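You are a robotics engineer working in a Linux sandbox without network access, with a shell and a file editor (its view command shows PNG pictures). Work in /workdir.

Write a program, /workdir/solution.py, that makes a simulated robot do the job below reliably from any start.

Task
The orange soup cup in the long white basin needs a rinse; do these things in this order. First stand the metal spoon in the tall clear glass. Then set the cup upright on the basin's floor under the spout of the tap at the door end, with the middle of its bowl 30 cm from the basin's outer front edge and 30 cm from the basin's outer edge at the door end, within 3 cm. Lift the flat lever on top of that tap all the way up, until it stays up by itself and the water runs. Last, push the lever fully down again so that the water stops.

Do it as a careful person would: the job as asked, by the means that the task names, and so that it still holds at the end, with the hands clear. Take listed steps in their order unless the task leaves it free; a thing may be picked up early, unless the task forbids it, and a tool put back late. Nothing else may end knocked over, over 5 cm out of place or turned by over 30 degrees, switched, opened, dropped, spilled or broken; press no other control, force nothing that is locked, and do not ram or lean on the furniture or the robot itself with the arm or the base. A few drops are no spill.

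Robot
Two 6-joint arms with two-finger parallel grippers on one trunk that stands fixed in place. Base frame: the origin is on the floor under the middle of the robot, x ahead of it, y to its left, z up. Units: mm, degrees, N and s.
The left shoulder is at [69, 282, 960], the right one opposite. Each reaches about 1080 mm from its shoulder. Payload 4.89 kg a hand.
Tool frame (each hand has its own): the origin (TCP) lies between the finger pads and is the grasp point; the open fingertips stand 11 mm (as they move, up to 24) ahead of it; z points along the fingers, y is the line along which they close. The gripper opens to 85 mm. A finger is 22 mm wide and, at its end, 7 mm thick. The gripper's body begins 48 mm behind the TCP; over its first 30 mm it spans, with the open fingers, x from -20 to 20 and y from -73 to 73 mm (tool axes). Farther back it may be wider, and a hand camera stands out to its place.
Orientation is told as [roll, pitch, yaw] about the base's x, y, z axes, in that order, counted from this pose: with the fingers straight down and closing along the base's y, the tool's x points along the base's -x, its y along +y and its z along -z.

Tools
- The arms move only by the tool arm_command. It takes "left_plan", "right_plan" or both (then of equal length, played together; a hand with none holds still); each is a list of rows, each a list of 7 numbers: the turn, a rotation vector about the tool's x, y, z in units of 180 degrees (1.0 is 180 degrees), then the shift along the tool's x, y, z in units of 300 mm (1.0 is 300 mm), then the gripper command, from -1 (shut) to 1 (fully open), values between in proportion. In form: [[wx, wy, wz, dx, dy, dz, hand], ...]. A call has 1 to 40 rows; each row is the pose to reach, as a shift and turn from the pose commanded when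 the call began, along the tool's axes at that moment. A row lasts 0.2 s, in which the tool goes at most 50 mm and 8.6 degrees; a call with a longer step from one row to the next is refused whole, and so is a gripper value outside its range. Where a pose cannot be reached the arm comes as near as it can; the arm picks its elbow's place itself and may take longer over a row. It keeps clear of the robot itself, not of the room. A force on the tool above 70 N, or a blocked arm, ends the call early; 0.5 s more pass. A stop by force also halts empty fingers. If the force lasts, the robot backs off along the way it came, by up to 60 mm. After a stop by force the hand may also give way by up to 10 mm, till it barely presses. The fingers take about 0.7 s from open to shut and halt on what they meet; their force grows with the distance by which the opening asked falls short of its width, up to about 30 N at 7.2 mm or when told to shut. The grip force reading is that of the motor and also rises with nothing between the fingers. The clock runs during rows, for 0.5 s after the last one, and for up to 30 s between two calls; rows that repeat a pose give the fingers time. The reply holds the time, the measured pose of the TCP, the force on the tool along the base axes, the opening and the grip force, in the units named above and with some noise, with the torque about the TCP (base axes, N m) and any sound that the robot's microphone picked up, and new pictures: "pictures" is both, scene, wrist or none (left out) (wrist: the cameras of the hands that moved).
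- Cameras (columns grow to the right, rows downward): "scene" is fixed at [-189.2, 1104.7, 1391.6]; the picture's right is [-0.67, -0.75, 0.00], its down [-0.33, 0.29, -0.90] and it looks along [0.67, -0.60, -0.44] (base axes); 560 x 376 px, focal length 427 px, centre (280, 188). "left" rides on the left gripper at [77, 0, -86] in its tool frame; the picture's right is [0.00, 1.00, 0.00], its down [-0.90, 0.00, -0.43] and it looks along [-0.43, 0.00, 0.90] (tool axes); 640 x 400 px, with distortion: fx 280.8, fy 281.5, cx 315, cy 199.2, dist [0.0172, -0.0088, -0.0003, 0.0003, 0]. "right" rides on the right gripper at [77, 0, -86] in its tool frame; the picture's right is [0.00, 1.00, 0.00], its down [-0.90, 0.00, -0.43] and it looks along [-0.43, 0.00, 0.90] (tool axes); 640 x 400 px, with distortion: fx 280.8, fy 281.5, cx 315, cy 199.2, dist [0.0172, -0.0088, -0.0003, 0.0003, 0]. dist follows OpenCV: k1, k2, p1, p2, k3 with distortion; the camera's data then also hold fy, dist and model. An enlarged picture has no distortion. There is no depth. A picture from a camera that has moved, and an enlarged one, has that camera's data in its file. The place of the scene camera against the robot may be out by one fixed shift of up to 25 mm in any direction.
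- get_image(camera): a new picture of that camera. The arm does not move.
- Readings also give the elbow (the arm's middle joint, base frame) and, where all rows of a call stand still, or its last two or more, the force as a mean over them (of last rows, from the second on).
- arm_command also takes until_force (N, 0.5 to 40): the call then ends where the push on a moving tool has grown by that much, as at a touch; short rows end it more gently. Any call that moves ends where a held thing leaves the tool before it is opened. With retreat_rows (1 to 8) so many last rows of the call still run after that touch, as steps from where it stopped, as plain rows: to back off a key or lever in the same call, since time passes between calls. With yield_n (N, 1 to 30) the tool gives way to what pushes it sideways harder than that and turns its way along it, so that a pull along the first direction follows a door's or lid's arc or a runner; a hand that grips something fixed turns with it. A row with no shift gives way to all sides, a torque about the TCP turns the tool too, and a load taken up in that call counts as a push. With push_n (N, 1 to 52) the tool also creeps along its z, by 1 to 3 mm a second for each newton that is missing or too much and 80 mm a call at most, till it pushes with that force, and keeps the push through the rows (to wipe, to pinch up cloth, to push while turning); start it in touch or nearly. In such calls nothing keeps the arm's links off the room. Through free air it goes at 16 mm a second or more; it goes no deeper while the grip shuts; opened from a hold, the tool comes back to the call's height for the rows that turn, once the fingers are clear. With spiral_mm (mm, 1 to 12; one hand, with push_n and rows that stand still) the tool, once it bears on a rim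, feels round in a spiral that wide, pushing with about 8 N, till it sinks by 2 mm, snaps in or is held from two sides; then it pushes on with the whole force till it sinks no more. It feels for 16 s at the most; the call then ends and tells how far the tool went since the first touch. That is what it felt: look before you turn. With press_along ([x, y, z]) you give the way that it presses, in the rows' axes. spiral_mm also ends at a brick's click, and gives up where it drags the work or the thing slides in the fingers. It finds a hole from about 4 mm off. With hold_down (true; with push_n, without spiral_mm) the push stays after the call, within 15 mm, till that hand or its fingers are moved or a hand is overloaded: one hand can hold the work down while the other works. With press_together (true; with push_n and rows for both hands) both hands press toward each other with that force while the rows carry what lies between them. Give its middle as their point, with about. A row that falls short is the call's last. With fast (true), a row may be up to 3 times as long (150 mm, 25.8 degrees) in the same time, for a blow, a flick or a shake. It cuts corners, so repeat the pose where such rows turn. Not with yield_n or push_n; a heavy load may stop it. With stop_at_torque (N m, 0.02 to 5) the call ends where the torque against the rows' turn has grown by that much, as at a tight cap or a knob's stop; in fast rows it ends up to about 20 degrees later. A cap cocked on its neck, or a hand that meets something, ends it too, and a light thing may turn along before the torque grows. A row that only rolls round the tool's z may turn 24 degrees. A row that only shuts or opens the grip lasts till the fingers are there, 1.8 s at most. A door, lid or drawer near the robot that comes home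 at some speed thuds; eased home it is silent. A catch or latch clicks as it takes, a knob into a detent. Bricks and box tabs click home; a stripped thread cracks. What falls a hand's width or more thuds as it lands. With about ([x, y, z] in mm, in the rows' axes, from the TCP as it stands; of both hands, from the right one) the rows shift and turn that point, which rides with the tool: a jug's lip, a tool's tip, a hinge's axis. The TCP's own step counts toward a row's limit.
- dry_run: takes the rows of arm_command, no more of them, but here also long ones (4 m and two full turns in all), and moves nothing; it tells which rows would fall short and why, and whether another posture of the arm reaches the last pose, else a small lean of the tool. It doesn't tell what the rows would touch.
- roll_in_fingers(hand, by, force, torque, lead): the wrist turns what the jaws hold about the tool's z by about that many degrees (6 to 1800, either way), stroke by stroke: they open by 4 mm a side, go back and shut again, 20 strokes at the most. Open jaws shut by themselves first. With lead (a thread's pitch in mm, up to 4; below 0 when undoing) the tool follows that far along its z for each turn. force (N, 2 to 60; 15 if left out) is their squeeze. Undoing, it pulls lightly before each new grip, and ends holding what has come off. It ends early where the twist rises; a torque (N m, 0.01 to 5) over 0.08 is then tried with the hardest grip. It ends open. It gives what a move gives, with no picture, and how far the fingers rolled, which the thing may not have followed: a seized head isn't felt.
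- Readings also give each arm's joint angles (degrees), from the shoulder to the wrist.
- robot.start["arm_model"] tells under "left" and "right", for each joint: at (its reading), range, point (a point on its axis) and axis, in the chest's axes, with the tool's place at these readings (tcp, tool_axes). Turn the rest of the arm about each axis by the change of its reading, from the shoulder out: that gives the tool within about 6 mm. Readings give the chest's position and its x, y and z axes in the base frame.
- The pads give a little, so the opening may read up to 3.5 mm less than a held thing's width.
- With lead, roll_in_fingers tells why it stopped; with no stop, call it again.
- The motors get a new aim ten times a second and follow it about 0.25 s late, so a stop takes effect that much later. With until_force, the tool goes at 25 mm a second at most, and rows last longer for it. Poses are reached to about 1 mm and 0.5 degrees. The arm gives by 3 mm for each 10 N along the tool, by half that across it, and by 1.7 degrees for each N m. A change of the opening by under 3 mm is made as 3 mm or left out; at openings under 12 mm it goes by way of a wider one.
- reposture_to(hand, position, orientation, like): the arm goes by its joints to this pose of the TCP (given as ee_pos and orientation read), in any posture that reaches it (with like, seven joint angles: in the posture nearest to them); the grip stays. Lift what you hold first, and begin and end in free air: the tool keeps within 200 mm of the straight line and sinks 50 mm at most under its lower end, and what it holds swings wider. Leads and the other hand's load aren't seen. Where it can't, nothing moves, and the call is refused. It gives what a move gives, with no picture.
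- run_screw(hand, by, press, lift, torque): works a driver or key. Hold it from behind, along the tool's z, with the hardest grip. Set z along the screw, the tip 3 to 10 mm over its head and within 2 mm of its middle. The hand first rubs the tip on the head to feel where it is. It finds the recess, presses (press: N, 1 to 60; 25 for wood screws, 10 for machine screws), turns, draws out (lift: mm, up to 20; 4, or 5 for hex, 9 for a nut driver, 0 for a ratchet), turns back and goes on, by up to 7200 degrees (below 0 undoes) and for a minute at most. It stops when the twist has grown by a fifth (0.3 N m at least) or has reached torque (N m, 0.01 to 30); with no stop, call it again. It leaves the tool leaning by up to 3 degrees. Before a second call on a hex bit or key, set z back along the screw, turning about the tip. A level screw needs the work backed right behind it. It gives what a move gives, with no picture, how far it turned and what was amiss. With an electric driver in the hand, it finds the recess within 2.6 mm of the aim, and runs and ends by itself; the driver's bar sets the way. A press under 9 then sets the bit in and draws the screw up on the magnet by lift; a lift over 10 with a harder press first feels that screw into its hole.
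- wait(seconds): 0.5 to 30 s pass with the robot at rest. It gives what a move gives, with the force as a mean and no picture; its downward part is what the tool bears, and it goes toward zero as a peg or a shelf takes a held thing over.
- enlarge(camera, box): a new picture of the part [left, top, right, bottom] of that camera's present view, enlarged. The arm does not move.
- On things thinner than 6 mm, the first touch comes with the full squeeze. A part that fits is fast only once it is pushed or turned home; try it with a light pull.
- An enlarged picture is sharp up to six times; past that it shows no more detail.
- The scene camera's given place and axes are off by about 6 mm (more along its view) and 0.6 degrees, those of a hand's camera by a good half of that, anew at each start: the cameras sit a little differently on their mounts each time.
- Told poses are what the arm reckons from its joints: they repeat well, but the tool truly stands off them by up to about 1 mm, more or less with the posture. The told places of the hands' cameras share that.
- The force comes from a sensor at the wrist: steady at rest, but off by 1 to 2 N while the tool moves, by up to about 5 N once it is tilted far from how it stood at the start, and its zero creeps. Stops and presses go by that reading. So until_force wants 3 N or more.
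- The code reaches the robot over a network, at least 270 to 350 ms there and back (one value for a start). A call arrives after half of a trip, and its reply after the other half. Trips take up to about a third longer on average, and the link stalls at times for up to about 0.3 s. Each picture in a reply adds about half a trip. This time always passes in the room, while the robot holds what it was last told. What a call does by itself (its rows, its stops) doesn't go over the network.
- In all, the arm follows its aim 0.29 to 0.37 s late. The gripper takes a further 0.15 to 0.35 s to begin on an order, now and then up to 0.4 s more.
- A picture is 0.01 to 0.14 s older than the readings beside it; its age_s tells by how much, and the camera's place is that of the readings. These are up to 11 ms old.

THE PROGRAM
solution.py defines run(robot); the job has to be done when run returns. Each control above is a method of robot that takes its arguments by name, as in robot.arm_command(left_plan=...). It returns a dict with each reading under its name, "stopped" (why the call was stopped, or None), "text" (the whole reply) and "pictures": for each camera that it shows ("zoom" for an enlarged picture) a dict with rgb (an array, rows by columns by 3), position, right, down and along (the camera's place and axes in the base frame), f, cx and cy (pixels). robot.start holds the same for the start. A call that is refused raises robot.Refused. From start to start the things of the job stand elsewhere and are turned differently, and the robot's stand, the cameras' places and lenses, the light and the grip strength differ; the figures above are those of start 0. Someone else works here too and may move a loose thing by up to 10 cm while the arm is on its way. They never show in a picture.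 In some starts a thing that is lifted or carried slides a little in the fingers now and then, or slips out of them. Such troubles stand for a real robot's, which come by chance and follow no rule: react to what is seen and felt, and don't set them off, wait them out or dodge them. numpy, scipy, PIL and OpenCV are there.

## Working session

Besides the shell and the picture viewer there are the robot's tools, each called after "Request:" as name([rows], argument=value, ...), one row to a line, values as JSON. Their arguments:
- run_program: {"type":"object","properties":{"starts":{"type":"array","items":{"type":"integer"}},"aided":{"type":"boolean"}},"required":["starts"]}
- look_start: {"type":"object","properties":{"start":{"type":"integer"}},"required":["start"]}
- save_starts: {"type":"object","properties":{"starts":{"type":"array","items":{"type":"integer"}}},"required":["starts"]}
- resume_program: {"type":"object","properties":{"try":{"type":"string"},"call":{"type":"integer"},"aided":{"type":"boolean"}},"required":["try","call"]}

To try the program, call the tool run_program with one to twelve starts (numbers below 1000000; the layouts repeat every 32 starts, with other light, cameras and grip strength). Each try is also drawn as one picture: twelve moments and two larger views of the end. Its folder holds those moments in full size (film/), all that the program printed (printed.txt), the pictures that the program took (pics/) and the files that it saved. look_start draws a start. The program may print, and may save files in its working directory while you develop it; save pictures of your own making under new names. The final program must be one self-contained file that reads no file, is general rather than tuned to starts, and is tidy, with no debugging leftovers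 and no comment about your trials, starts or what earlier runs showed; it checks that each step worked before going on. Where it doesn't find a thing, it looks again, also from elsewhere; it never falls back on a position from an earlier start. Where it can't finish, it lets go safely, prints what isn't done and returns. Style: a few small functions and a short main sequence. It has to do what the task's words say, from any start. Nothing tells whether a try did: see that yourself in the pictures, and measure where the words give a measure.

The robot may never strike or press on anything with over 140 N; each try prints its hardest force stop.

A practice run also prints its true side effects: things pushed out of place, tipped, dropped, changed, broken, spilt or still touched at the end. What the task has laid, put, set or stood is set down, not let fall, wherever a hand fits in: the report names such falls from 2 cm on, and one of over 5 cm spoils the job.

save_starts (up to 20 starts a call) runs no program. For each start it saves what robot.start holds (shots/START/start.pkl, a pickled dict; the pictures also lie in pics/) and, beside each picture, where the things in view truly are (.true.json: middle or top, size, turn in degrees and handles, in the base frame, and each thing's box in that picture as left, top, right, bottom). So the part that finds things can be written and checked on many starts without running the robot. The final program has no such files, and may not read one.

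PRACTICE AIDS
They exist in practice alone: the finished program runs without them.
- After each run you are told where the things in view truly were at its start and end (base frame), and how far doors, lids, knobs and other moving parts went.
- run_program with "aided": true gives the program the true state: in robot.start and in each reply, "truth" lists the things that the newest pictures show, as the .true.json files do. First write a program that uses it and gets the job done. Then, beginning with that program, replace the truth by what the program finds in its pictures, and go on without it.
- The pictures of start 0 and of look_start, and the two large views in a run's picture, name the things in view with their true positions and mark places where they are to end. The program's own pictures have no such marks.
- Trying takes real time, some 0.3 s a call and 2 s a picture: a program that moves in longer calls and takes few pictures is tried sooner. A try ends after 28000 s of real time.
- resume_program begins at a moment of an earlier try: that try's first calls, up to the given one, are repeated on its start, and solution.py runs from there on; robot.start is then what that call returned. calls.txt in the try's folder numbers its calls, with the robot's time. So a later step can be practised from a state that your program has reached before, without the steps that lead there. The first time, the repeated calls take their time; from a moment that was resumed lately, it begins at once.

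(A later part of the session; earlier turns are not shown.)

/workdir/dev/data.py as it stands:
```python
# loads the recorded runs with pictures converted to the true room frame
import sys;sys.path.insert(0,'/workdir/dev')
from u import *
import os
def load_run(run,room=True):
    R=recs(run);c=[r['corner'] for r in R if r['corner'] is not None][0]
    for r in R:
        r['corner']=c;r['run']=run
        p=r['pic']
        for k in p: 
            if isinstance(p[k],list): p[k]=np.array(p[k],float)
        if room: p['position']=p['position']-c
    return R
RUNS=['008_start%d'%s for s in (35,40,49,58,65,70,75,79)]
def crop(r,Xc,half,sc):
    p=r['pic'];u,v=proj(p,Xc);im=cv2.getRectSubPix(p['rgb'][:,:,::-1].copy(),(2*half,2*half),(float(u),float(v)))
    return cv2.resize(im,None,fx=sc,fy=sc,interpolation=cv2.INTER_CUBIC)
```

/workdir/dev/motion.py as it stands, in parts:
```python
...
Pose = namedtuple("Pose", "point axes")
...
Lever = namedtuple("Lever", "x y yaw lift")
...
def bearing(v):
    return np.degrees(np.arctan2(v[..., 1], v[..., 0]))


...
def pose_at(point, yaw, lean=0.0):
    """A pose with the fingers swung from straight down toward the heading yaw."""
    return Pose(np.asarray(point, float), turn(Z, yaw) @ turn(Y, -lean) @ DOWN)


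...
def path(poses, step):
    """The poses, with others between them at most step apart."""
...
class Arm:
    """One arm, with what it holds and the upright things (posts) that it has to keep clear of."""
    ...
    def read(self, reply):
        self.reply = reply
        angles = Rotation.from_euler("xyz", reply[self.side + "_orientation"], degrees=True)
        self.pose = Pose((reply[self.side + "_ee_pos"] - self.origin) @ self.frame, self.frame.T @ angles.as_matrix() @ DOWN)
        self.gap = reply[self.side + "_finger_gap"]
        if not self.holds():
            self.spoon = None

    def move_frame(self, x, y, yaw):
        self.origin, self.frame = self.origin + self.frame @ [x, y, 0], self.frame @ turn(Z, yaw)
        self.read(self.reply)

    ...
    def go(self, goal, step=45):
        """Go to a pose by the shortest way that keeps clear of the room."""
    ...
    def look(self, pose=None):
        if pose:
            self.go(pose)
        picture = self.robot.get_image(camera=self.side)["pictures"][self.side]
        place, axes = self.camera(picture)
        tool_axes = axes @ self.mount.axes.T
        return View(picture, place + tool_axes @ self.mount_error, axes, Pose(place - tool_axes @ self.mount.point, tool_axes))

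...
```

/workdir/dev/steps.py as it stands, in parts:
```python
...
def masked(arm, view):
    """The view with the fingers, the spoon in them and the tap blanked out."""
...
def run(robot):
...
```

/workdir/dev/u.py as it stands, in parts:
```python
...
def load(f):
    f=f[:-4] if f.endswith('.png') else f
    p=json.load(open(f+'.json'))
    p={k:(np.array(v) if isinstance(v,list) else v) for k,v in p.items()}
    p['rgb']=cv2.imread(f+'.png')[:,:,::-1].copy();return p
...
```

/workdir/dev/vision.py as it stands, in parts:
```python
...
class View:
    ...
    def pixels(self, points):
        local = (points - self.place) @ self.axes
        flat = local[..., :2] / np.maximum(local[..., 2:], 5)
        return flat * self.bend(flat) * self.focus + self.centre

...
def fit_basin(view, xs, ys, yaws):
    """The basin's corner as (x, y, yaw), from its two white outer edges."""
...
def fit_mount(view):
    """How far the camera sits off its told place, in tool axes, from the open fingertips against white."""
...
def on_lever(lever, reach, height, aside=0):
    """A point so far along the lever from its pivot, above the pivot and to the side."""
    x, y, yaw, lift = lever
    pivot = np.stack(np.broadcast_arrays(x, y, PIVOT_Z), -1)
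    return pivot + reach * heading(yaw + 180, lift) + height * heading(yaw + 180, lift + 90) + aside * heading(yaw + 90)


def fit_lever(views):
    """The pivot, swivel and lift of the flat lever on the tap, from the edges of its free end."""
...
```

View /tmp/m.png

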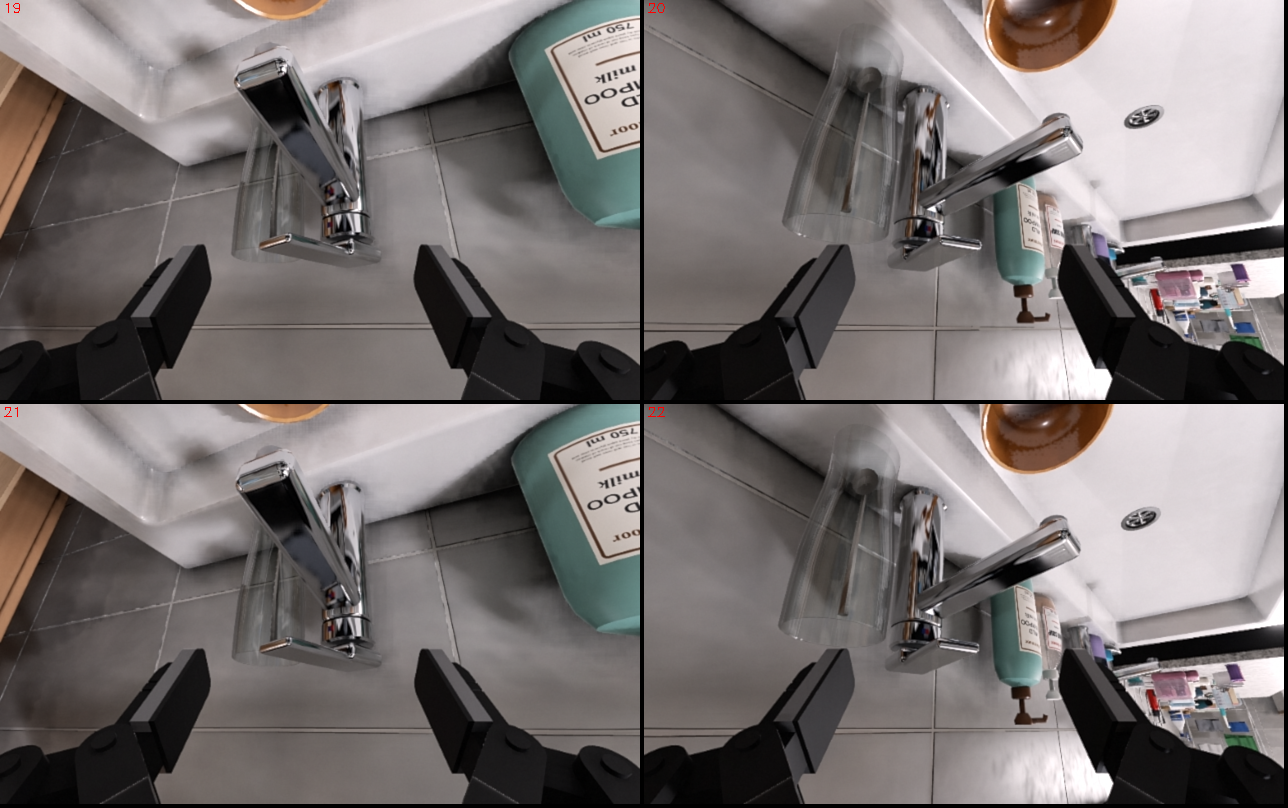

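```bash
cd /workdir && ls runs/009_start75; tail -22 runs/009_start75/calls.txt | cut -c1-300; python - <<'EOF'
import sys;sys.path.insert(0,'dev')
from data import *
R=load_run('009_start75')
for i,r in enumerate(R): print(i,r['reading']['left_joint angles'],np.round(r['reading']['left_ee_pos']-r['corner']),r['reading']['left_orientation'])
EOF
```

```text
calls.txt
film
film.png
log.txt
pics
printed.txt
rec.pkl
solution.py
65 125.1 s get_image
66 128.5 s arm_command
67 132.2 s arm_command
68 132.5 s get_image
69 136.8 s arm_command
70 137.1 s get_image
71 140.5 s arm_command
72 144.0 s arm_command
73 144.3 s get_image
74 148.7 s arm_command
75 149.0 s get_image
76 152.5 s arm_command
77 156.1 s arm_command
78 156.3 s get_image
79 160.6 s arm_command
80 160.9 s get_image
81 166.1 s arm_command
82 168.0 s arm_command
83 172.9 s arm_command
84 174.6 s arm_command
85 177.4 s arm_command
86 177.7 s get_image
0 [38.0, 2.4, 0.0, 91.0, 93.7, 90.2, -52.2] [ 200.  171. 1120.] [0.4, 0.0, -90.3]
1 [37.3, 3.1, 0.0, 114.6, 109.4, 83.5, 36.9] [128. 199. 950.] [-0.2, 10.5, 0.1]
2 [37.3, 3.1, 0.0, 114.6, 109.4, 83.5, 36.9] [128. 199. 950.] [-0.2, 10.5, 0.1]
3 [56.4, 25.9, 0.0, 92.0, 135.0, 135.5, 66.7] [ 287.   47. 1026.] [-0.1, -47.9, 17.6]
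4 [39.3, 7.1, 0.0, 125.7, 177.3, 110.9, 20.0] [ 291.  192. 1025.] [0.0, -48.3, -10.7]
5 [29.2, 7.5, 0.0, 103.3, 110.8, 90.0, 28.6] [ 270.  218. 1000.] [0.0, 0.0, -0.6]
6 [27.5, -6.4, 0.0, 118.3, 114.8, 91.3, 27.0] [ 201.  278. 1000.] [-0.1, -3.2, -0.5]
7 [44.6, 13.0, 0.0, 97.3, 112.4, 92.0, 44.1] [ 199.  100. 1000.] [0.0, -2.9, -0.4]
8 [30.2, 11.7, 0.0, 98.4, 109.8, 90.0, -60.4] [290. 196. 999.] [-0.2, 0.1, -90.6]
9 [42.3, 23.2, 0.0, 99.0, 118.5, 98.1, -66.5] [245. 124. 896.] [-0.1, 8.9, -109.0]
10 [39.3, 32.3, 0.0, 84.6, 113.7, 98.1, -69.4] [330.  93. 896.] [-0.2, 8.8, -108.9]
11 [40.6, 31.2, 0.0, 95.5, 123.9, 98.3, -68.5] [288. 109. 846.] [0.5, 8.8, -109.3]
12 [49.4, 12.4, 0.0, 125.7, 190.1, 137.1, 29.7] [ 267.  205. 1060.] [0.3, -65.2, 4.1]
13 [35.9, 32.2, 0.0, 86.0, 122.3, 134.0, 83.8] [454. 216. 969.] [0.2, -44.2, 49.5]
14 [56.3, 26.1, 0.0, 91.9, 135.1, 135.6, 66.7] [ 289.   47. 1026.] [-0.1, -48.0, 17.7]
15 [39.2, 6.7, 0.0, 125.8, 177.1, 110.6, 20.0] [ 290.  193. 1026.] [-0.3, -48.1, -10.6]
16 [29.3, 7.7, 0.0, 103.0, 110.6, 89.9, 28.9] [ 270.  217. 1000.] [0.0, 0.2, -0.4]
17 [45.3, 37.8, 0.0, 87.6, 98.8, 114.1, 140.8] [257. 160. 827.] [-0.1, -35.3, 89.8]
18 [29.3, 7.6, 0.0, 103.2, 110.8, 90.0, 28.9] [ 270.  217. 1000.] [0.0, 0.0, -0.4]
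19 [12.2, -9.8, 0.0, 137.0, 166.9, 83.5, -8.1] [ 306.  333. 1021.] [0.3, -40.1, -22.7]
20 [43.1, 19.2, 0.0, 93.3, 109.1, 129.7, 95.8] [ 325.  202. 1019.] [-0.4, -39.9, 51.5]
21 [12.0, -9.7, 0.0, 137.1, 167.1, 83.0, -7.9] [ 306.  333. 1020.] [-0.4, -40.2, -22.3]
22 [43.2, 19.4, 0.0, 93.1, 108.2, 130.2, 96.3] [ 325.  202. 1019.] [0.2, -40.4, 51.5]
23 [12.1, -9.7, 0.0, 136.9, 166.7, 83.2, -8.1] [ 306.  333. 1020.] [0.0, -40.0, -22.6]
24 [43.2, 19.3, 0.0, 93.1, 108.4, 130.0, 96.0] [ 325.  203. 1020.] [0.2, -40.2, 51.3]
25 [12.1, -9.8, 0.0, 136.9, 166.8, 83.3, -8.0] [ 306.  333. 1021.] [0.0, -40.1, -22.5]
26 [43.1, 19.1, 0.0, 93.3, 108.7, 129.8, 96.0] [ 324.  202. 1020.] [-0.1, -39.9, 51.6]
27 [12.4, -9.6, 0.0, 137.0, 167.3, 83.7, -7.6] [ 306.  332. 1020.] [0.2, -40.3, -22.3]
28 [43.1, 19.1, 0.0, 93.2, 108.6, 129.6, 95.6] [ 325.  202. 1020.] [0.2, -39.8, 51.2]
29 [31.3, 2.4, 0.0, 108.3, 123.0, 106.2, 51.3] [ 300.  257. 1040.] [0.2, -20.2, 21.7]
```

```bash
cd /workdir && cat > dev/t2.py <<'EOF'
# offline harness for the present code: rebuilds the program's own frame and views from a recorded run
import sys,os;sys.path.insert(0,'/workdir/dev')
from data import *
for n in('motion','vision','steps'): exec(open(f'/workdir/dev/{n}.py').read())
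np.set_printoptions(precision=2,suppress=True,linewidth=200)
class Replay:
    def __init__(s,run,own=True):
        s.R=R=load_run(run,room=False);s.run=run;s.corner=R[0]['corner']
        n=int(run.split('start')[1]);s.start=pickle.load(open(f'/workdir/shots/{n%32}/start.pkl','rb'))
        s.arm=a=Arm(s,'left');a.move_frame(*fit_basin(s.view(0),np.arange(80,340,6),np.arange(-320,-20,6),np.arange(-12,13,2))[0])
        a.mount_error,s.mq=fit_mount(s.view(1));a.move_frame(*fit_basin(s.view(2),np.arange(-15,16,3),np.arange(-15,16,3),np.arange(-2,3))[0])
    def get_image(s,camera): return {'pictures':{camera:s.R[s.i]['pic']}}
    def view(s,i,mask=False):
        s.i=i;s.arm.read(s.R[i]['reading']);v=s.arm.look()
        return masked(s.arm,v) if mask else v
    def own(s,p): return (np.array(p)-s.arm.origin)@s.arm.frame
    def true(s,i,name): return s.R[i]['truth'][name]
    def lever(s,i):
        t=s.true(i,'right basin tap lever');return Lever(*s.own(t['pivot'])[:2],bearing(np.array(t['axis'])@s.arm.frame)-90,t['now'])
def draw(v,pts,col=(0,255,0),im=None,sc=1):
    im=cv2.resize(v.rgb[:,:,::-1].copy(),None,fx=sc,fy=sc,interpolation=cv2.INTER_CUBIC) if im is None else im
    for p in v.pixels(np.array(pts).reshape(-1,3)): cv2.circle(im,tuple(((p+.5)*sc).astype(int)),1,col,-1)
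    return im
EOF
python - <<'EOF'
exec(open('dev/t2.py').read())
for s,ii in (75,(19,21,23)),(35,(19,21)),(49,(19,21)),(79,(19,)),(43,(19,21)),(40,(23,25,27,30,32,35)):
    r=Replay(f'009_start{s}');print(s,'frame err',r.arm.origin-r.corner,bearing(r.arm.frame[:,0]),r.arm.mount_error,r.mq)
    for i in ii:
        l,q=fit_lever([r.view(i),r.view(i+1)]);print('  ',i,np.array(l),round(q,2),np.array(r.lever(i)))
EOF
```

```text
75 frame err [-0.48 -0.66  0.  ] -0.5550167401697138 [-3.18  0.52  6.27] 0.5591791776823819
   19 [469.39 313.93  27.59  -1.78] 0.56 [468.45 314.22  22.25  -0.  ]
   21 [470.46 309.93  21.92  -0.72] 0.54 [468.45 314.22  22.25  -0.  ]
   23 [470.78 311.71  25.67  -1.89] 0.56 [468.45 314.22  22.25  -0.  ]
35 frame err [-0.51 -3.93  0.  ] -0.29044701609315543 [-2.38 -1.67  3.05] 0.5487813239352016
   19 [476.17 313.49  25.32  -1.55] 0.56 [469.92 315.31  21.99  -0.  ]
   21 [475.83 314.5   25.94  -1.4 ] 0.56 [469.92 315.31  21.99  -0.  ]
49 frame err [-1.76  2.26  0.  ] 0.29585577162171406 [0.13 1.78 0.31] 0.5247485903769613
   19 [474.28 301.9   18.83  -2.21] 0.51 [474.34 304.3   21.4   -0.  ]
   21 [475.15 302.44  18.91  -2.37] 0.53 [474.34 304.3   21.4   -0.  ]
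79 frame err [0.17 3.16 0.  ] -0.6675327319745762 [ 2.73  1.96 -4.73] 0.5254742186504349
   19 [465.02 310.14  21.64  -0.3 ] 0.6 [467.23 311.31  22.36  -0.  ]
43 frame err [-0.98 -2.79  0.  ] -0.1829592781219399 [0.5  4.27 9.17] 0.5460246067470695
   19 [473.17 309.42  22.13  -3.07] 0.49 [470.98 313.3   21.88  -0.  ]
   21 [473.05 302.99  18.    -0.66] 0.48 [470.98 313.3   21.88  -0.  ]
40 frame err [ 0.58 -1.24  0.  ] -0.1413016274696104 [ 4.8  -0.11  2.36] 0.5448219198069555
   23 [469.65 306.94  23.82  -2.45] 0.49 [469.66 311.4   21.84  -0.  ]
   25 [469.34 307.27  23.88  -2.54] 0.47 [469.66 311.4   21.84  -0.  ]
   27 [465.13 326.82  34.97  26.33] 0.51 [469.65 312.4   23.11  28.  ]
   30 [468.91 318.09  28.22  26.3 ] 0.51 [469.65 312.4   23.11  28.  ]
   32 [458.4  300.85  50.77  29.31] 0.47 [469.65 312.4   24.4    3.4 ]
   35 [469.22 315.6   33.55   0.8 ] 0.47 [469.65 312.4   24.4    3.4 ]
```

```bash
cd /workdir && grep -n "" runs/009_start75/calls.txt | sed -n 50,62p; cat > /tmp/tail.py <<'EOF'

def run(robot):
    arm = Arm(robot, "left")
    arm.move_frame(179.5,-170.7,-0.55)
    arm.opening=0
    real=robot.arm_command
    class R:
        Refused=robot.Refused
        def arm_command(s,**kw):
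            print(robot.dry_run(left_plan=kw['left_plan'])['text'][:600])
            r=real(**kw);print(len(kw['left_plan']),r['text'][:900]);return r
    arm.robot=R()
    lever=Lever(469.39,313.93,27.59,-1.78)
    arm.posts['glass']=np.array([456,220,968.]),38
    arm.posts["lever"] = on_lever(lever, 85, 18), 20
    axes = pose_at(Z, lever.yaw, 78).axes
    goal=Pose(on_lever(lever,140,-2)-axes@[-11,0,23.5],axes)
    print(goal)
    try: arm.go(goal)
    except Trouble as t: print(t)
    print(robot.wait(seconds=1)['text'])
EOF
cat dev/motion.py dev/vision.py dev/steps.py /tmp/tail.py > solution.py
```

```text
50:50 89.9 s arm_command
51:51 95.0 s arm_command
52:52 97.3 s arm_command
53:53 98.8 s arm_command
54:54 100.5 s arm_command
55:55 104.7 s arm_command
56:56 105.0 s get_image
57:57 107.9 s arm_command
58:58 108.2 s get_image
59:59 112.5 s arm_command
60:60 112.8 s get_image
61:61 116.6 s arm_command
62:62 120.1 s arm_command
```

Request:
resume_program(try="009_start75", call=59)

```text
start 75: the program crashed; ended at 113 s after 0 calls; force stops 0; side effects: none; picture: runs/010_start75/film.png
truly, at the start (base frame, mm): spoon middle [488.0, 1.0, 755.0], turned 71.0 degrees; tall glass middle [636.0, 50.0, 873.0], turned 150.0 degrees; soup cup middle [489.0, 9.0, 736.0], turned -108.0 degrees; trough basin top [410.0, 450.0, 697.0], turned 180.0 degrees; right basin tap lever middle [622.0, 128.0, 976.0], turned to -0.0 degrees (shut 0.0, open 28.0); wet wipes pack middle [623.0, 365.0, 1263.0], turned -90.0 degrees; mild shampoo pump middle [638.0, 364.0, 1019.0], slid to -0.0 (shut 0.0, open 14.0); toothbrush cup middle [622.0, -88.0, 1287.0], turned -172.0 degrees; cream tin middle [622.0, 45.0, 1237.0], turned 180.0 degrees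; cream tin lid middle [622.0, 45.0, 1249.0], turned 180.0 degrees; hand soap pump middle [637.0, 497.0, 974.0], slid to -0.0 (shut 0.0, open 14.0); right basin tap temperature knob middle [640.0, 135.0, 951.0], turned to -22.0 degrees (shut -50.0, open 50.0); door handle middle [524.0, -359.0, 1061.0], turned to -0.0 degrees (shut 0.0, open 35.0); mild shampoo bottle middle [642.0, 362.0, 885.0], turned -88.0 degrees; hand soap bottle middle [642.0, 495.0, 862.0], turned -85.0 degrees
truly, at the end (base frame, mm): spoon middle [638.0, 54.0, 873.0], turned 45.0 degrees; tall glass middle [636.0, 50.0, 873.0], turned 150.0 degrees; soup cup middle [477.0, 116.0, 734.0], turned -101.0 degrees; trough basin top [410.0, 450.0, 697.0], turned 180.0 degrees; right basin tap lever middle [622.0, 128.0, 976.0], turned to -0.0 degrees (shut 0.0, open 28.0); right basin tap temperature knob middle [640.0, 135.0, 951.0], turned to -22.0 degrees (shut -50.0, open 50.0); cream tin middle [622.0, 45.0, 1237.0], turned 180.0 degrees; cream tin lid middle [622.0, 45.0, 1249.0], turned 180.0 degrees; door handle middle [524.0, -359.0, 1061.0], turned to -0.0 degrees (shut 0.0, open 35.0); toothbrush cup middle [622.0, -88.0, 1287.0], turned -172.0 degrees; mild shampoo pump middle [638.0, 364.0, 1019.0], slid to -0.0 (shut 0.0, open 14.0); mild shampoo bottle middle [642.0, 362.0, 885.0], turned -88.0 degrees; wet wipes pack middle [623.0, 365.0, 1263.0], turned -90.0 degrees; bathroom door middle [543.0, -619.0, 1007.0], turned to 85.6 degrees (shut 0.0, open 88.0)
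truly, parts that move: right basin tap lever turns from 0 (shut) to 28 (open) degrees: -0 at the start, -0 to -0 on the way, -0 at the end; mild shampoo pump slides from 0 (shut) to 14 (open) mm: -0 at the start, -0 to -0 on the way, -0 at the end; hand soap pump slides from 0 (shut) to 14 (open) mm: -0 at the start, -0 to -0 on the way, -0 at the end; right basin tap temperature knob turns from -50 (shut) to 50 (open) degrees: -22 at the start, -22 to -22 on the way, -22 at the end; door handle turns from 0 (shut) to 35 (open) degrees: -0 at the start, -0 to -0 on the way, -0 at the end; bathroom door turns from 0 (shut) to 88 (open) degrees: 85.6 at the start, 85.6 to 85.6 on the way, 85.6 at the end; vanity upper right drawer slides from 0 (shut) to 370 (open) mm: 0 at the start, 0 to 0 on the way, 0 at the end
Traceback (most recent call last):
  File "solution.py", line 830, in run
    arm = Arm(robot, "left")
  File "solution.py", line 135, in __init__
    place, axes = self.camera(robot.start["pictures"][side])
                              ~~~~~~~~~~~~~~~~~~~~~~~^^^^^^
KeyError: 'left'
```

Request:
resume_program(try="009_start75", call=60)

```text
start 75: the program ran to its end; ended at 115 s after 1 calls; force stops 0; side effects: none; picture: runs/011_start75/film.png
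truly, at the start (base frame, mm): spoon middle [488.0, 1.0, 755.0], turned 71.0 degrees; tall glass middle [636.0, 50.0, 873.0], turned 150.0 degrees; soup cup middle [489.0, 9.0, 736.0], turned -108.0 degrees; trough basin top [410.0, 450.0, 697.0], turned 180.0 degrees; right basin tap lever middle [622.0, 128.0, 976.0], turned to -0.0 degrees (shut 0.0, open 28.0); wet wipes pack middle [623.0, 365.0, 1263.0], turned -90.0 degrees; mild shampoo pump middle [638.0, 364.0, 1019.0], slid to -0.0 (shut 0.0, open 14.0); toothbrush cup middle [622.0, -88.0, 1287.0], turned -172.0 degrees; cream tin middle [622.0, 45.0, 1237.0], turned 180.0 degrees; cream tin lid middle [622.0, 45.0, 1249.0], turned 180.0 degrees; hand soap pump middle [637.0, 497.0, 974.0], slid to -0.0 (shut 0.0, open 14.0); right basin tap temperature knob middle [640.0, 135.0, 951.0], turned to -22.0 degrees (shut -50.0, open 50.0); door handle middle [524.0, -359.0, 1061.0], turned to -0.0 degrees (shut 0.0, open 35.0); mild shampoo bottle middle [642.0, 362.0, 885.0], turned -88.0 degrees; hand soap bottle middle [642.0, 495.0, 862.0], turned -85.0 degrees
truly, at the end (base frame, mm): spoon middle [638.0, 54.0, 873.0], turned 45.0 degrees; tall glass middle [636.0, 50.0, 873.0], turned 150.0 degrees; soup cup middle [477.0, 116.0, 734.0], turned -101.0 degrees; trough basin top [410.0, 450.0, 697.0], turned 180.0 degrees; right basin tap lever middle [622.0, 128.0, 976.0], turned to -0.0 degrees (shut 0.0, open 28.0); right basin tap temperature knob middle [640.0, 135.0, 951.0], turned to -22.0 degrees (shut -50.0, open 50.0); cream tin middle [622.0, 45.0, 1237.0], turned 180.0 degrees; cream tin lid middle [622.0, 45.0, 1249.0], turned 180.0 degrees; door handle middle [524.0, -359.0, 1061.0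], turned to -0.0 degrees (shut 0.0, open 35.0); toothbrush cup middle [622.0, -88.0, 1287.0], turned -172.0 degrees; mild shampoo pump middle [638.0, 364.0, 1019.0], slid to -0.0 (shut 0.0, open 14.0); mild shampoo bottle middle [642.0, 362.0, 885.0], turned -88.0 degrees; wet wipes pack middle [623.0, 365.0, 1263.0], turned -90.0 degrees; bathroom door middle [543.0, -619.0, 1007.0], turned to 85.6 degrees (shut 0.0, open 88.0)
truly, parts that move: right basin tap lever turns from 0 (shut) to 28 (open) degrees: -0 at the start, -0 to -0 on the way, -0 at the end; mild shampoo pump slides from 0 (shut) to 14 (open) mm: -0 at the start, -0 to -0 on the way, -0 at the end; hand soap pump slides from 0 (shut) to 14 (open) mm: -0 at the start, -0 to -0 on the way, -0 at the end; right basin tap temperature knob turns from -50 (shut) to 50 (open) degrees: -22 at the start, -22 to -22 on the way, -22 at the end; door handle turns from 0 (shut) to 35 (open) degrees: -0 at the start, -0 to -0 on the way, -0 at the end; bathroom door turns from 0 (shut) to 88 (open) degrees: 85.6 at the start, 85.6 to 85.6 on the way, 85.6 at the end
Pose(point=array([323.02560565, 237.44506794, 954.7786053 ]), axes=array([[-0.18426889, -0.46314136,  0.86691699],
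       [-0.0962925 ,  0.88628443,  0.45302061],
       [-0.9781476 ,  0.        , -0.20791169]]))
there is no free way for the hand
t: 114.7
left_ee_pos: [505.4, 31.4, 1019.4]
left_orientation: [-0.3, -39.8, 51.4]
left_wrist_force: [-0.4, -1.0, 0.2]
left_mean force: [-0.58, -0.79, -0.09]
left_wrist_torque: [0.13, -0.04, 0.02]
left_finger_gap: 84.8
left_grip_force: 0.0
left_joint angles: [43.1, 19.2, 0.0, 93.4, 109.2, 129.7, 95.6]
left_elbow: [157.1, 320.0, 1361.1]
right_ee_pos: [399.7, -329.7, 1289.7]
right_orientation: [0.0, 0.1, 0.0]
right_wrist_force: [-0.1, 0.4, 0.8]
right_mean force: [-0.22, 0.21, 0.45]
right_wrist_torque: [-0.06, 0.01, 0.01]
right_finger_gap: 85.3
right_grip_force: 0.0
right_joint angles: [-7.6, -17.7, 0.0, 82.5, 64.7, 90.0, -7.6]
right_elbow: [-67.0, -396.0, 1365.1]
chest position: [-0.0, -0.1, 960.0]
chest axes: [[1.0, 0.0, 0.0], [0.0, 1.0, 0.0], [0.0, 0.0, 1.0]]
```

```bash
cd /workdir && sed -i 's/lever=Lever(469.39,313.93,27.59,-1.78)/lever=Lever(470.46,309.93,21.92,-0.72)/' /tmp/tail.py && cat dev/motion.py dev/vision.py dev/steps.py /tmp/tail.py > solution.py
```

```text
(no output)
```

Request:
resume_program(try="009_start75", call=60)

```text
start 75: the program ran to its end; ended at 118 s after 3 calls; force stops 0; side effects: none; picture: runs/012_start75/film.png
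truly, at the start (base frame, mm): spoon middle [488.0, 1.0, 755.0], turned 71.0 degrees; tall glass middle [636.0, 50.0, 873.0], turned 150.0 degrees; soup cup middle [489.0, 9.0, 736.0], turned -108.0 degrees; trough basin top [410.0, 450.0, 697.0], turned 180.0 degrees; right basin tap lever middle [622.0, 128.0, 976.0], turned to -0.0 degrees (shut 0.0, open 28.0); wet wipes pack middle [623.0, 365.0, 1263.0], turned -90.0 degrees; mild shampoo pump middle [638.0, 364.0, 1019.0], slid to -0.0 (shut 0.0, open 14.0); toothbrush cup middle [622.0, -88.0, 1287.0], turned -172.0 degrees; cream tin middle [622.0, 45.0, 1237.0], turned 180.0 degrees; cream tin lid middle [622.0, 45.0, 1249.0], turned 180.0 degrees; hand soap pump middle [637.0, 497.0, 974.0], slid to -0.0 (shut 0.0, open 14.0); right basin tap temperature knob middle [640.0, 135.0, 951.0], turned to -22.0 degrees (shut -50.0, open 50.0); door handle middle [524.0, -359.0, 1061.0], turned to -0.0 degrees (shut 0.0, open 35.0); mild shampoo bottle middle [642.0, 362.0, 885.0], turned -88.0 degrees; hand soap bottle middle [642.0, 495.0, 862.0], turned -85.0 degrees
truly, at the end (base frame, mm): spoon middle [638.0, 54.0, 873.0], turned 45.0 degrees; tall glass middle [636.0, 50.0, 873.0], turned 150.0 degrees; soup cup middle [477.0, 116.0, 734.0], turned -101.0 degrees; trough basin top [410.0, 450.0, 697.0], turned 180.0 degrees; right basin tap lever middle [622.0, 128.0, 976.0], turned to -0.0 degrees (shut 0.0, open 28.0); right basin tap temperature knob middle [640.0, 135.0, 951.0], turned to -22.0 degrees (shut -50.0, open 50.0); door handle middle [524.0, -359.0, 1061.0], turned to -0.0 degrees (shut 0.0, open 35.0); cream tin middle [622.0, 45.0, 1237.0], turned 180.0 degrees; cream tin lid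 middle [622.0, 45.0, 1249.0], turned 180.0 degrees; toothbrush cup middle [622.0, -88.0, 1287.0], turned -172.0 degrees; mild shampoo pump middle [638.0, 364.0, 1019.0], slid to -0.0 (shut 0.0, open 14.0); mild shampoo bottle middle [642.0, 362.0, 885.0], turned -88.0 degrees; wet wipes pack middle [623.0, 365.0, 1263.0], turned -90.0 degrees; bathroom door middle [543.0, -619.0, 1007.0], turned to 85.6 degrees (shut 0.0, open 88.0)
truly, parts that move: right basin tap lever turns from 0 (shut) to 28 (open) degrees: -0 at the start, -0 to -0 on the way, -0 at the end; mild shampoo pump slides from 0 (shut) to 14 (open) mm: -0 at the start, -0 to -0 on the way, -0 at the end; hand soap pump slides from 0 (shut) to 14 (open) mm: -0 at the start, -0 to -0 on the way, -0 at the end; right basin tap temperature knob turns from -50 (shut) to 50 (open) degrees: -22 at the start, -22 to -22 on the way, -22 at the end; door handle turns from 0 (shut) to 35 (open) degrees: -0 at the start, -0 to -0 on the way, -0 at the end; bathroom door turns from 0 (shut) to 88 (open) degrees: 85.6 at the start, 85.6 to 85.6 on the way, 85.6 at the end
Pose(point=array([317.16835485, 248.24498901, 957.36721345]), axes=array([[-0.19288092, -0.37331164,  0.9074334 ],
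       [-0.07761585,  0.927706  ,  0.36515388],
       [-0.9781476 ,  0.        , -0.20791169]]))
left hand would fall short: row 6, 7, 8, 9, 10 (row 6: the arm would meet the robot's body; short by 5.0 mm and 3.0 degrees; no clear posture reaches the last pose from here; it does with the tool turned by [-3.0, -1.0, -15.0] degrees about the base axes)
10 t: 116.0
left_ee_pos: [501.5, 54.7, 986.6]
left_orientation: [-7.2, -57.9, 39.5]
left_wrist_force: [0.6, -1.4, 0.7]
left_wrist_torque: [0.13, 0.09, 0.18]
left_finger_gap: 0.0
left_grip_force: 34.6
left_joint angles: [46.3, 20.9, 0.0, 113.9, 154.4, 146.0, 71.3]
left_elbow: [160.1, 306.0, 1357.1]
left hand out of reach, approached as far as the arm can: row 6 (row 6: the arm would meet the robot's body; short by 5.0 mm and 3.0 degrees)
right_ee_pos: [399.7, -329.7, 1289.7]
right_orientation: [0.0, 0.1, 0.1]
right_wrist_force: [-0.2, 0.2, 0.0]
right_wrist_torque: [-0.03, -0.02, 0.01]
right_finger_gap: 85.3
right_grip_force: 0.1
right_joint angles: [-7.5, -17.7, 0.0, 82.5, 64.7, 90.0, -7.6]
right_elbow: [-67.0, -396.0, 1365.1]
left joints allow a turn about the tool's z of: [240.0, -100.0]
chest position: [-0.0, -0.1, 960.0]
chest axes: [[1.0, 0.0, 0.0], [0.0, 1.0, 0.0], [0.0, 0.0, 1.0]]
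the arm fell short of its pose
t: 117.8
left_ee_pos: [501.5, 54.7, 986.7]
left_orientation: [-7.2, -57.9, 39.5]
left_wrist_force: [0.4, -1.6, 0.3]
left_mean force: [0.56, -1.6, 0.62]
left_wrist_torque: [0.17, 0.03, 0.18]
left_finger_gap: 0.0
left_grip_force: 34.9
left_joint angles: [46.3, 20.9, 0.0, 113.9, 154.4, 146.0, 71.3]
left_elbow: [160.1, 306.0, 1357.1]
right_ee_pos: [399.7, -329.7, 1289.7]
right_orientation: [0.0, 0.1, 0.1]
right_wrist_force: [-0.2, 0.1, 0.0]
right_mean force: [-0.4, 0.17, 0.23]
right_wrist_torque: [-0.02, -0.01, 0.01]
right_finger_gap: 85.3
right_grip_force: 0.2
right_joint angles: [-7.5, -17.7, 0.0, 82.5, 64.7, 90.0, -7.6]
right_elbow: [-67.0, -396.0, 1365.1]
chest position: [-0.0, -0.1, 960.0]
chest axes: [[1.0, 0.0, 0.0], [0.0, 1.0, 0.0], [0.0, 0.0, 1.0]]
```

```bash
cd /workdir && grep -n "lever" -i dev/e4.py | head -20; sed -n '/def lever/,/^def run/p' dev/e4.py | head -60; for s in 75 40 35; do tail -32 runs/008_start$s/log.txt | grep -v pic | cut -c1-130 | head -14; echo; done
```

```text
97:    arm.opening=85;look('leverA0',A);look('leverB0',B)
103:    arm.opening=85;look('leverB1',B);look('leverA1',A)
107:    arm.move((arm.point+30*Z,Q),step=15);arm.opening=85;look('leverA2',A);look('leverB2',B)
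  . arm 74.1 [432.5, 27.3, 769.8] [0.2, -25.3, 90.2] F [-0.1, -1.0, 0.3] gap 8.0 elb 242.1 -67.0  
   ## moved soup cup [484.0, 14.0, 737.0] -> [485.0, 13.0, 750.0] -103.0 2
  . arm 75.8 [432.6, 26.7, 782.6] [-0.2, -25.0, 89.9] F [-1.0, -0.6, -3.6] gap 8.0 elb 235.0 -67.0  
   ## moved soup cup [485.0, 13.0, 750.0] -> [476.0, 117.0, 749.0] -103.0 2
  . arm 78.5 [423.6, 131.3, 781.9] [-0.2, -25.0, 89.9] F [-0.6, -0.6, -3.1] gap 8.0 elb 214.0 -67.0  
   ## moved soup cup [476.0, 117.0, 749.0] -> [476.0, 117.0, 735.0] -103.0 2
  . arm 81.3 [424.0, 131.2, 767.6] [-0.1, -24.9, 90.3] F [-0.9, -0.4, -2.9] gap 8.0 elb 224.1 -67.0 stopped in row 7 (left hand): 
  . arm 82.8 [424.0, 131.1, 767.7] [-0.1, -24.9, 90.3] F [-1.0, -0.7, 0.1] gap 30.4 elb 224.1 -67.0  
  . arm 84.5 [424.4, 100.9, 831.2] [0.2, -25.0, 90.0] F [-1.0, -0.2, -0.4] gap 30.4 elb 191.2 -67.0  
  . arm 88.0 [469.8, 30.0, 989.5] [0.1, 0.0, 0.2] F [-0.1, 0.4, -0.6] gap 85.3 elb 130.9 -67.0  
   CUP [294.51835237 303.93530987 772.        ]
  . arm 90.6 [500.1, 79.9, 1051.0] [-0.2, -30.1, 22.1] F [-0.3, -0.5, -0.7] gap 85.3 elb 82.0 -67.0  
  . arm 92.6 [479.7, 55.3, 989.6] [0.1, -40.0, 34.8] F [-0.4, -1.1, -0.4] gap 85.3 elb 127.0 -67.0  
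  . arm 95.6 [493.3, 70.5, 972.2] [-3.4, -62.6, 29.0] F [0.5, -2.0, 0.4] gap 0.0 elb 173.0 -67.0  

  . arm 81.4 [432.6, 27.4, 769.7] [0.4, -24.9, 89.9] F [1.2, -0.8, 0.7] gap 8.0 elb 241.9 -67.9  
   ## moved soup cup [484.0, 13.0, 737.0] -> [485.0, 12.0, 749.0] -103.0 1
  . arm 83.2 [432.9, 26.3, 782.3] [0.1, -25.2, 90.1] F [0.9, -0.6, -3.7] gap 8.0 elb 236.0 -67.9  
   ## moved soup cup [485.0, 12.0, 749.0] -> [476.0, 117.0, 749.0] -103.0 1
  . arm 85.9 [424.3, 130.6, 782.2] [-0.1, -25.2, 90.2] F [0.7, -0.5, -3.2] gap 8.0 elb 215.1 -67.9  
   ## moved soup cup [476.0, 117.0, 750.0] -> [476.0, 117.0, 735.0] -103.0 2
  . arm 88.8 [424.2, 130.6, 767.3] [-0.5, -24.8, 90.3] F [0.5, -0.4, -3.1] gap 8.0 elb 224.0 -67.9 stopped in row 7 (left hand): t
  . arm 90.6 [424.1, 130.6, 767.5] [-0.5, -24.9, 90.3] F [0.7, -0.5, -0.1] gap 30.4 elb 224.0 -67.9  
  . arm 92.3 [424.1, 101.4, 831.2] [0.1, -24.7, 89.6] F [1.1, -0.4, -0.6] gap 30.4 elb 189.9 -67.9  
  . arm 95.9 [470.8, 29.6, 990.1] [0.1, 0.2, 0.1] F [0.0, 0.5, 0.1] gap 85.1 elb 131.9 -67.9  
   CUP [295.51835237 303.93530987 772.        ]
  . arm 98.7 [499.7, 80.6, 1049.3] [-0.1, -29.9, 22.0] F [-0.7, -0.4, 0.4] gap 85.1 elb 82.1 -67.9  
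  . arm 100.8 [479.8, 54.8, 990.3] [-0.1, -40.3, 35.1] F [0.0, 0.0, 0.1] gap 85.1 elb 126.9 -67.9  
  . arm 103.3 [494.3, 70.1, 972.5] [-3.7, -62.3, 29.4] F [-1.0, -0.6, 0.7] gap 0.0 elb 172.9 -67.9  

  . arm 82.0 [482.8, -23.3, 769.8] [0.2, -25.1, 90.1] F [0.3, -1.0, 0.3] gap 8.1 elb 270.9 -68.2  
   ## moved soup cup [534.0, -37.0, 737.0] -> [534.0, -38.0, 749.0] -104.0 1
  . arm 83.8 [482.9, -23.1, 782.2] [0.0, -25.1, 89.7] F [0.2, -0.4, -3.7] gap 8.1 elb 265.9 -68.2  
   ## moved soup cup [534.0, -38.0, 749.0] -> [525.0, 67.0, 749.0] -103.0 2
  . arm 86.7 [474.3, 80.9, 781.9] [-0.3, -24.9, 90.2] F [-0.1, -0.2, -3.2] gap 8.1 elb 247.1 -68.2  
   ## moved soup cup [525.0, 66.0, 749.0] -> [525.0, 67.0, 735.0] -103.0 1
  . arm 89.5 [473.9, 81.0, 767.5] [0.0, -25.0, 90.1] F [0.5, -0.7, -2.2] gap 8.1 elb 254.9 -68.2 stopped in row 7 (left hand): the
  . arm 91.2 [473.9, 81.1, 767.5] [0.1, -25.0, 90.0] F [0.1, -0.6, -0.3] gap 30.4 elb 254.9 -68.2  
  . arm 93.0 [473.9, 51.0, 831.0] [0.0, -24.9, 90.0] F [-0.2, 0.3, -1.3] gap 30.4 elb 227.9 -68.2  
  . arm 96.6 [519.8, -19.7, 990.1] [-0.1, 0.1, 0.0] F [-0.6, -0.2, -0.2] gap 85.2 elb 185.0 -68.2  
   CUP [293.51835237 302.93530987 772.        ]
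  . arm 99.4 [549.8, 29.4, 1050.6] [-0.1, -30.1, 21.8] F [-0.5, -1.1, -0.7] gap 85.2 elb 137.0 -68.2  
  . arm 101.7 [530.0, 5.5, 989.7] [0.0, -40.1, 35.2] F [0.0, -0.1, -0.1] gap 85.2 elb 170.1 -68.2  
  . arm 104.7 [544.1, 19.9, 972.4] [-3.6, -62.3, 29.6] F [-0.3, -0.6, -0.8] gap 0.0 elb 203.0 -68.2  
```

```bash
cd /workdir && python - <<'EOF'
import pickle,numpy as np
s=pickle.load(open('shots/0/start.pkl','rb'))
m=s['arm_model']['left']
for k,v in m.items(): print(k,v if not isinstance(v,list) or not isinstance(v[0],dict) else '')
for j in m.get('joints',[]): print(j)
EOF
grep -h "orientation\|arm " runs/00[4-8]*/log.txt | head -0
```

```text
at [-3.7, -11.02, 0.0, 86.3, 75.3, 89.98, -3.66]
range [[-170.0, 170.0], [-95.0, 112.0], [0.0, 0.0], [2.0, 164.0], [-66.0, 273.0], [-170.0, 170.0], [-175.0, 175.0]]
point [[60.0, 420.0, 0.0], [68.9, 282.3, 0.0], [68.9, 282.3, 0.0], [-20.6, 407.8, 417.2], [357.7, 432.2, 516.8], [365.9, 305.5, 516.8], [465.7, 311.9, 416.8]]
axis [[0.0, 0.0, -1.0], [-0.0645, 0.9979, 0.0], [0.0, 0.0, 0.0], [-0.0645, 0.9979, 0.0], [0.0645, -0.9979, 0.0], [0.9979, 0.0645, 0.0003], [-0.0003, 0.0004, 1.0]]
slides [False, False, False, False, False, False, False]
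tcp [465.8, 311.8, 274.7]
tool_axes [[-1.0, -0.0007, -0.0003], [-0.0007, 1.0, -0.0004], [0.0003, -0.0004, -1.0]]
```

```bash
cd /workdir && sed -n 90,110p dev/e4.py; for s in 75 35 58; do tail -22 runs/008_start$s/log.txt | grep -v pic | cut -c1-130 | head -14; echo; done; grep -h "arm " runs/00[5-7]*/log.txt runs/00[4-7]*/printed.txt 2>/dev/null| grep "gap 0" | cut -c1-130 | head -40
```

```text
            arm.feel((way[4][0]-8*Z,Q),force=5,step=3)
        except Trouble as t: print('   ## TROUBLE',t);look('lost')
        arm.grip(30);arm.move((arm.point-70*Q[:,2],Q),step=20);cup()
    P=V(471,309.4,967);u=-heading(22)
    def arc(th,rad,h):
        th=np.radians(th);return P+(rad*np.cos(th)-h*np.sin(th))*u+(rad*np.sin(th)+h*np.cos(th))*Z
    A=(V(320,250,1050),tool(22,30));B=(V(300,225,990),tool(35,40))
    arm.opening=85;look('leverA0',A);look('leverB0',B)
    Q=tool(22,78);tip=Q@[-11,0,23.5];arm.opening=0
    arm.go((arc(0,135,0)-tip,Q))
    arm.move((arc(0,82,0)-tip,Q),step=15)
    arm.feel(*[(arc(th,82,8)-tip,Q) for th in range(0,35,4)],force=15)
    arm.move((arm.point+30*u-10*Z,Q),(arm.point+70*u-10*Z,Q),step=25)
    arm.opening=85;look('leverB1',B);look('leverA1',A)
    Q=tool(22,50);tip=Q@[11,0,23.5];arm.opening=0
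    arm.move((arc(28,130,40)-tip,Q),(arc(28,82,30)-tip,Q))
    arm.feel(*[(arc(th,82,15)-tip,Q) for th in range(28,-6,-4)],force=15)
    arm.move((arm.point+30*Z,Q),step=15);arm.opening=85;look('leverA2',A);look('leverB2',B)
  . arm 88.0 [469.8, 30.0, 989.5] [0.1, 0.0, 0.2] F [-0.1, 0.4, -0.6] gap 85.3 elb 130.9 -67.0  
   CUP [294.51835237 303.93530987 772.        ]
  . arm 90.6 [500.1, 79.9, 1051.0] [-0.2, -30.1, 22.1] F [-0.3, -0.5, -0.7] gap 85.3 elb 82.0 -67.0  
  . arm 92.6 [479.7, 55.3, 989.6] [0.1, -40.0, 34.8] F [-0.4, -1.1, -0.4] gap 85.3 elb 127.0 -67.0  
  . arm 95.6 [493.3, 70.5, 972.2] [-3.4, -62.6, 29.0] F [0.5, -2.0, 0.4] gap 0.0 elb 173.0 -67.0  
  . arm 97.5 [551.3, 98.8, 961.7] [-1.2, -77.9, 23.0] F [1.5, -2.1, 0.1] gap 0.0 elb 265.9 -67.0  
  . arm 102.2 [564.8, 103.8, 1006.8] [0.7, -78.1, 21.6] F [0.5, -2.8, -2.3] gap 0.0 elb 245.9 -67.0 stopped in row 18 (left hand):
  . arm 104.0 [499.8, 77.7, 996.6] [0.9, -78.2, 21.3] F [1.3, -1.4, 0.4] gap 0.0 elb 219.0 -67.0  
  . arm 106.1 [480.0, 55.4, 990.7] [-0.2, -39.8, 35.2] F [-0.2, -1.0, 0.0] gap 85.3 elb 126.0 -67.0  
  . arm 108.0 [499.5, 79.8, 1050.1] [0.0, -30.1, 21.7] F [-0.1, -0.5, -0.2] gap 85.3 elb 83.0 -67.0  
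  . arm 110.4 [587.3, 113.0, 1054.9] [0.1, -49.7, 22.1] F [0.3, -1.1, 0.3] gap 0.0 elb 137.1 -67.0  
  . arm 115.3 [564.9, 104.9, 1007.2] [-0.3, -50.5, 22.2] F [1.2, -1.1, 2.4] gap 0.0 elb 153.1 -67.0 stopped in row 19 (left hand):
  . arm 116.8 [565.3, 105.3, 1036.3] [0.3, -49.4, 21.8] F [0.4, -0.5, -0.7] gap 0.0 elb 134.9 -67.0  
  . arm 118.3 [499.7, 80.3, 1049.6] [-0.2, -30.3, 21.9] F [0.1, -0.7, -0.6] gap 85.3 elb 82.1 -67.0  

  . arm 96.6 [519.8, -19.7, 990.1] [-0.1, 0.1, 0.0] F [-0.6, -0.2, -0.2] gap 85.2 elb 185.0 -68.2  
   CUP [293.51835237 302.93530987 772.        ]
  . arm 99.4 [549.8, 29.4, 1050.6] [-0.1, -30.1, 21.8] F [-0.5, -1.1, -0.7] gap 85.2 elb 137.0 -68.2  
  . arm 101.7 [530.0, 5.5, 989.7] [0.0, -40.1, 35.2] F [0.0, -0.1, -0.1] gap 85.2 elb 170.1 -68.2  
  . arm 104.7 [544.1, 19.9, 972.4] [-3.6, -62.3, 29.6] F [-0.3, -0.6, -0.8] gap 0.0 elb 203.0 -68.2  
  . arm 106.7 [601.1, 49.4, 961.0] [0.0, -77.6, 22.0] F [0.8, -1.1, 0.2] gap 0.0 elb 282.0 -68.2  
  . arm 111.8 [614.4, 53.8, 1007.6] [-0.6, -77.9, 22.7] F [0.7, -1.0, -3.5] gap 0.0 elb 267.0 -68.2 stopped in row 18 (left hand):
  . arm 113.6 [549.6, 28.4, 997.5] [0.8, -78.6, 21.3] F [1.2, -1.0, 0.3] gap 0.0 elb 242.0 -68.2  
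  . arm 115.8 [529.8, 5.3, 989.9] [0.3, -39.8, 34.6] F [0.6, -0.5, -0.1] gap 85.2 elb 170.0 -68.2  
  . arm 118.0 [550.3, 29.9, 1050.2] [-0.3, -30.1, 22.2] F [-0.1, -0.7, -0.4] gap 85.2 elb 137.0 -68.2  
  . arm 120.5 [636.6, 63.1, 1055.3] [-0.3, -50.0, 22.1] F [-0.1, -0.5, -0.3] gap 0.0 elb 183.9 -68.2  
  . arm 125.5 [614.6, 55.3, 1007.6] [0.1, -50.6, 21.9] F [1.1, 0.1, 1.7] gap 0.0 elb 195.0 -68.2 stopped in row 19 (left hand): th
  . arm 126.9 [615.3, 55.3, 1036.8] [0.7, -49.5, 21.4] F [0.1, -1.1, -0.2] gap 0.0 elb 181.0 -68.2  
  . arm 128.5 [549.8, 29.9, 1051.1] [-0.4, -29.7, 22.5] F [-0.3, -0.3, -0.7] gap 84.9 elb 137.1 -68.2  

  . arm 94.3 [470.2, 30.0, 989.8] [-0.1, 0.2, 0.0] F [-0.5, 0.3, -0.7] gap 84.8 elb 130.7 -68.0  
   CUP [294.81413995 302.95858885 772.        ]
  . arm 97.0 [499.0, 80.2, 1050.9] [-0.2, -30.0, 22.1] F [0.8, 0.7, 0.1] gap 84.8 elb 82.1 -68.0  
  . arm 99.1 [480.9, 54.6, 989.2] [0.0, -40.2, 34.9] F [1.6, 0.8, 1.0] gap 84.8 elb 128.0 -68.0  
  . arm 101.6 [493.6, 69.7, 972.4] [-3.4, -62.4, 29.0] F [2.0, 1.4, 1.2] gap 0.0 elb 172.2 -68.0  
  . arm 103.6 [550.8, 99.5, 961.3] [-0.3, -77.9, 22.3] F [2.7, 2.0, 1.1] gap 0.0 elb 265.8 -68.0  
  . arm 108.4 [564.4, 103.8, 1006.6] [1.0, -78.3, 21.1] F [2.2, 1.5, -2.1] gap 0.0 elb 247.0 -68.0 stopped in row 18 (left hand): 
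  . arm 110.2 [499.3, 77.9, 996.9] [-0.3, -78.0, 22.3] F [3.3, 2.5, 1.1] gap 0.0 elb 218.1 -68.0  
  . arm 112.5 [479.8, 55.3, 989.6] [0.2, -40.1, 35.0] F [1.7, 1.3, 0.1] gap 85.1 elb 127.2 -68.0  
  . arm 114.7 [500.4, 79.7, 1050.0] [-0.2, -30.1, 22.0] F [0.9, 0.3, -0.1] gap 85.1 elb 82.9 -68.0  
  . arm 117.1 [586.4, 113.6, 1055.2] [0.1, -49.8, 22.2] F [1.0, 1.3, 1.6] gap 0.0 elb 136.2 -68.0  
  . arm 122.2 [564.8, 104.4, 1006.2] [-0.4, -50.8, 22.2] F [2.8, 1.6, 3.6] gap 0.0 elb 154.1 -68.0 stopped in row 19 (left hand): 
  . arm 123.8 [565.5, 105.1, 1036.4] [0.4, -49.3, 21.6] F [1.4, 1.2, 0.2] gap 0.0 elb 134.9 -68.0  
  . arm 125.4 [500.1, 80.1, 1050.3] [0.1, -30.1, 21.7] F [1.2, 0.4, 0.0] gap 85.1 elb 83.1 -68.0  

  . arm 106.7 [543.8, 21.6, 994.3] [-3.9, -57.7, 40.0] F [1.5, -0.1, 2.5] gap 0.0 elb 185.0 -66.8  
  . arm 110.0 [602.2, 99.1, 961.3] [-0.3, -78.1, 22.3] F [2.4, -0.3, 3.3] gap 0.0 elb 289.1 -66.8  
  . arm 114.7 [613.8, 104.3, 1007.1] [0.7, -78.0, 21.3] F [2.3, -1.1, 0.8] gap 0.0 elb 267.8 -66.8 stopped in row 18 (left hand): 
  . arm 116.8 [528.7, 70.4, 961.9] [0.5, -78.1, 21.4] F [2.4, -0.1, 3.5] gap 0.0 elb 251.9 -66.8  
  . arm 126.1 [637.5, 113.7, 1055.3] [-0.2, -50.0, 22.0] F [1.4, 0.1, 2.2] gap 0.0 elb 169.0 -66.8  
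  . arm 131.4 [614.3, 104.3, 1006.6] [-0.6, -50.5, 22.4] F [2.7, 0.1, 3.9] gap 0.0 elb 183.1 -66.8 stopped in row 20 (left hand): 
  . arm 132.7 [615.2, 104.3, 1036.2] [0.2, -49.6, 21.7] F [2.0, 0.4, 1.4] gap 0.0 elb 165.9 -66.8  
```

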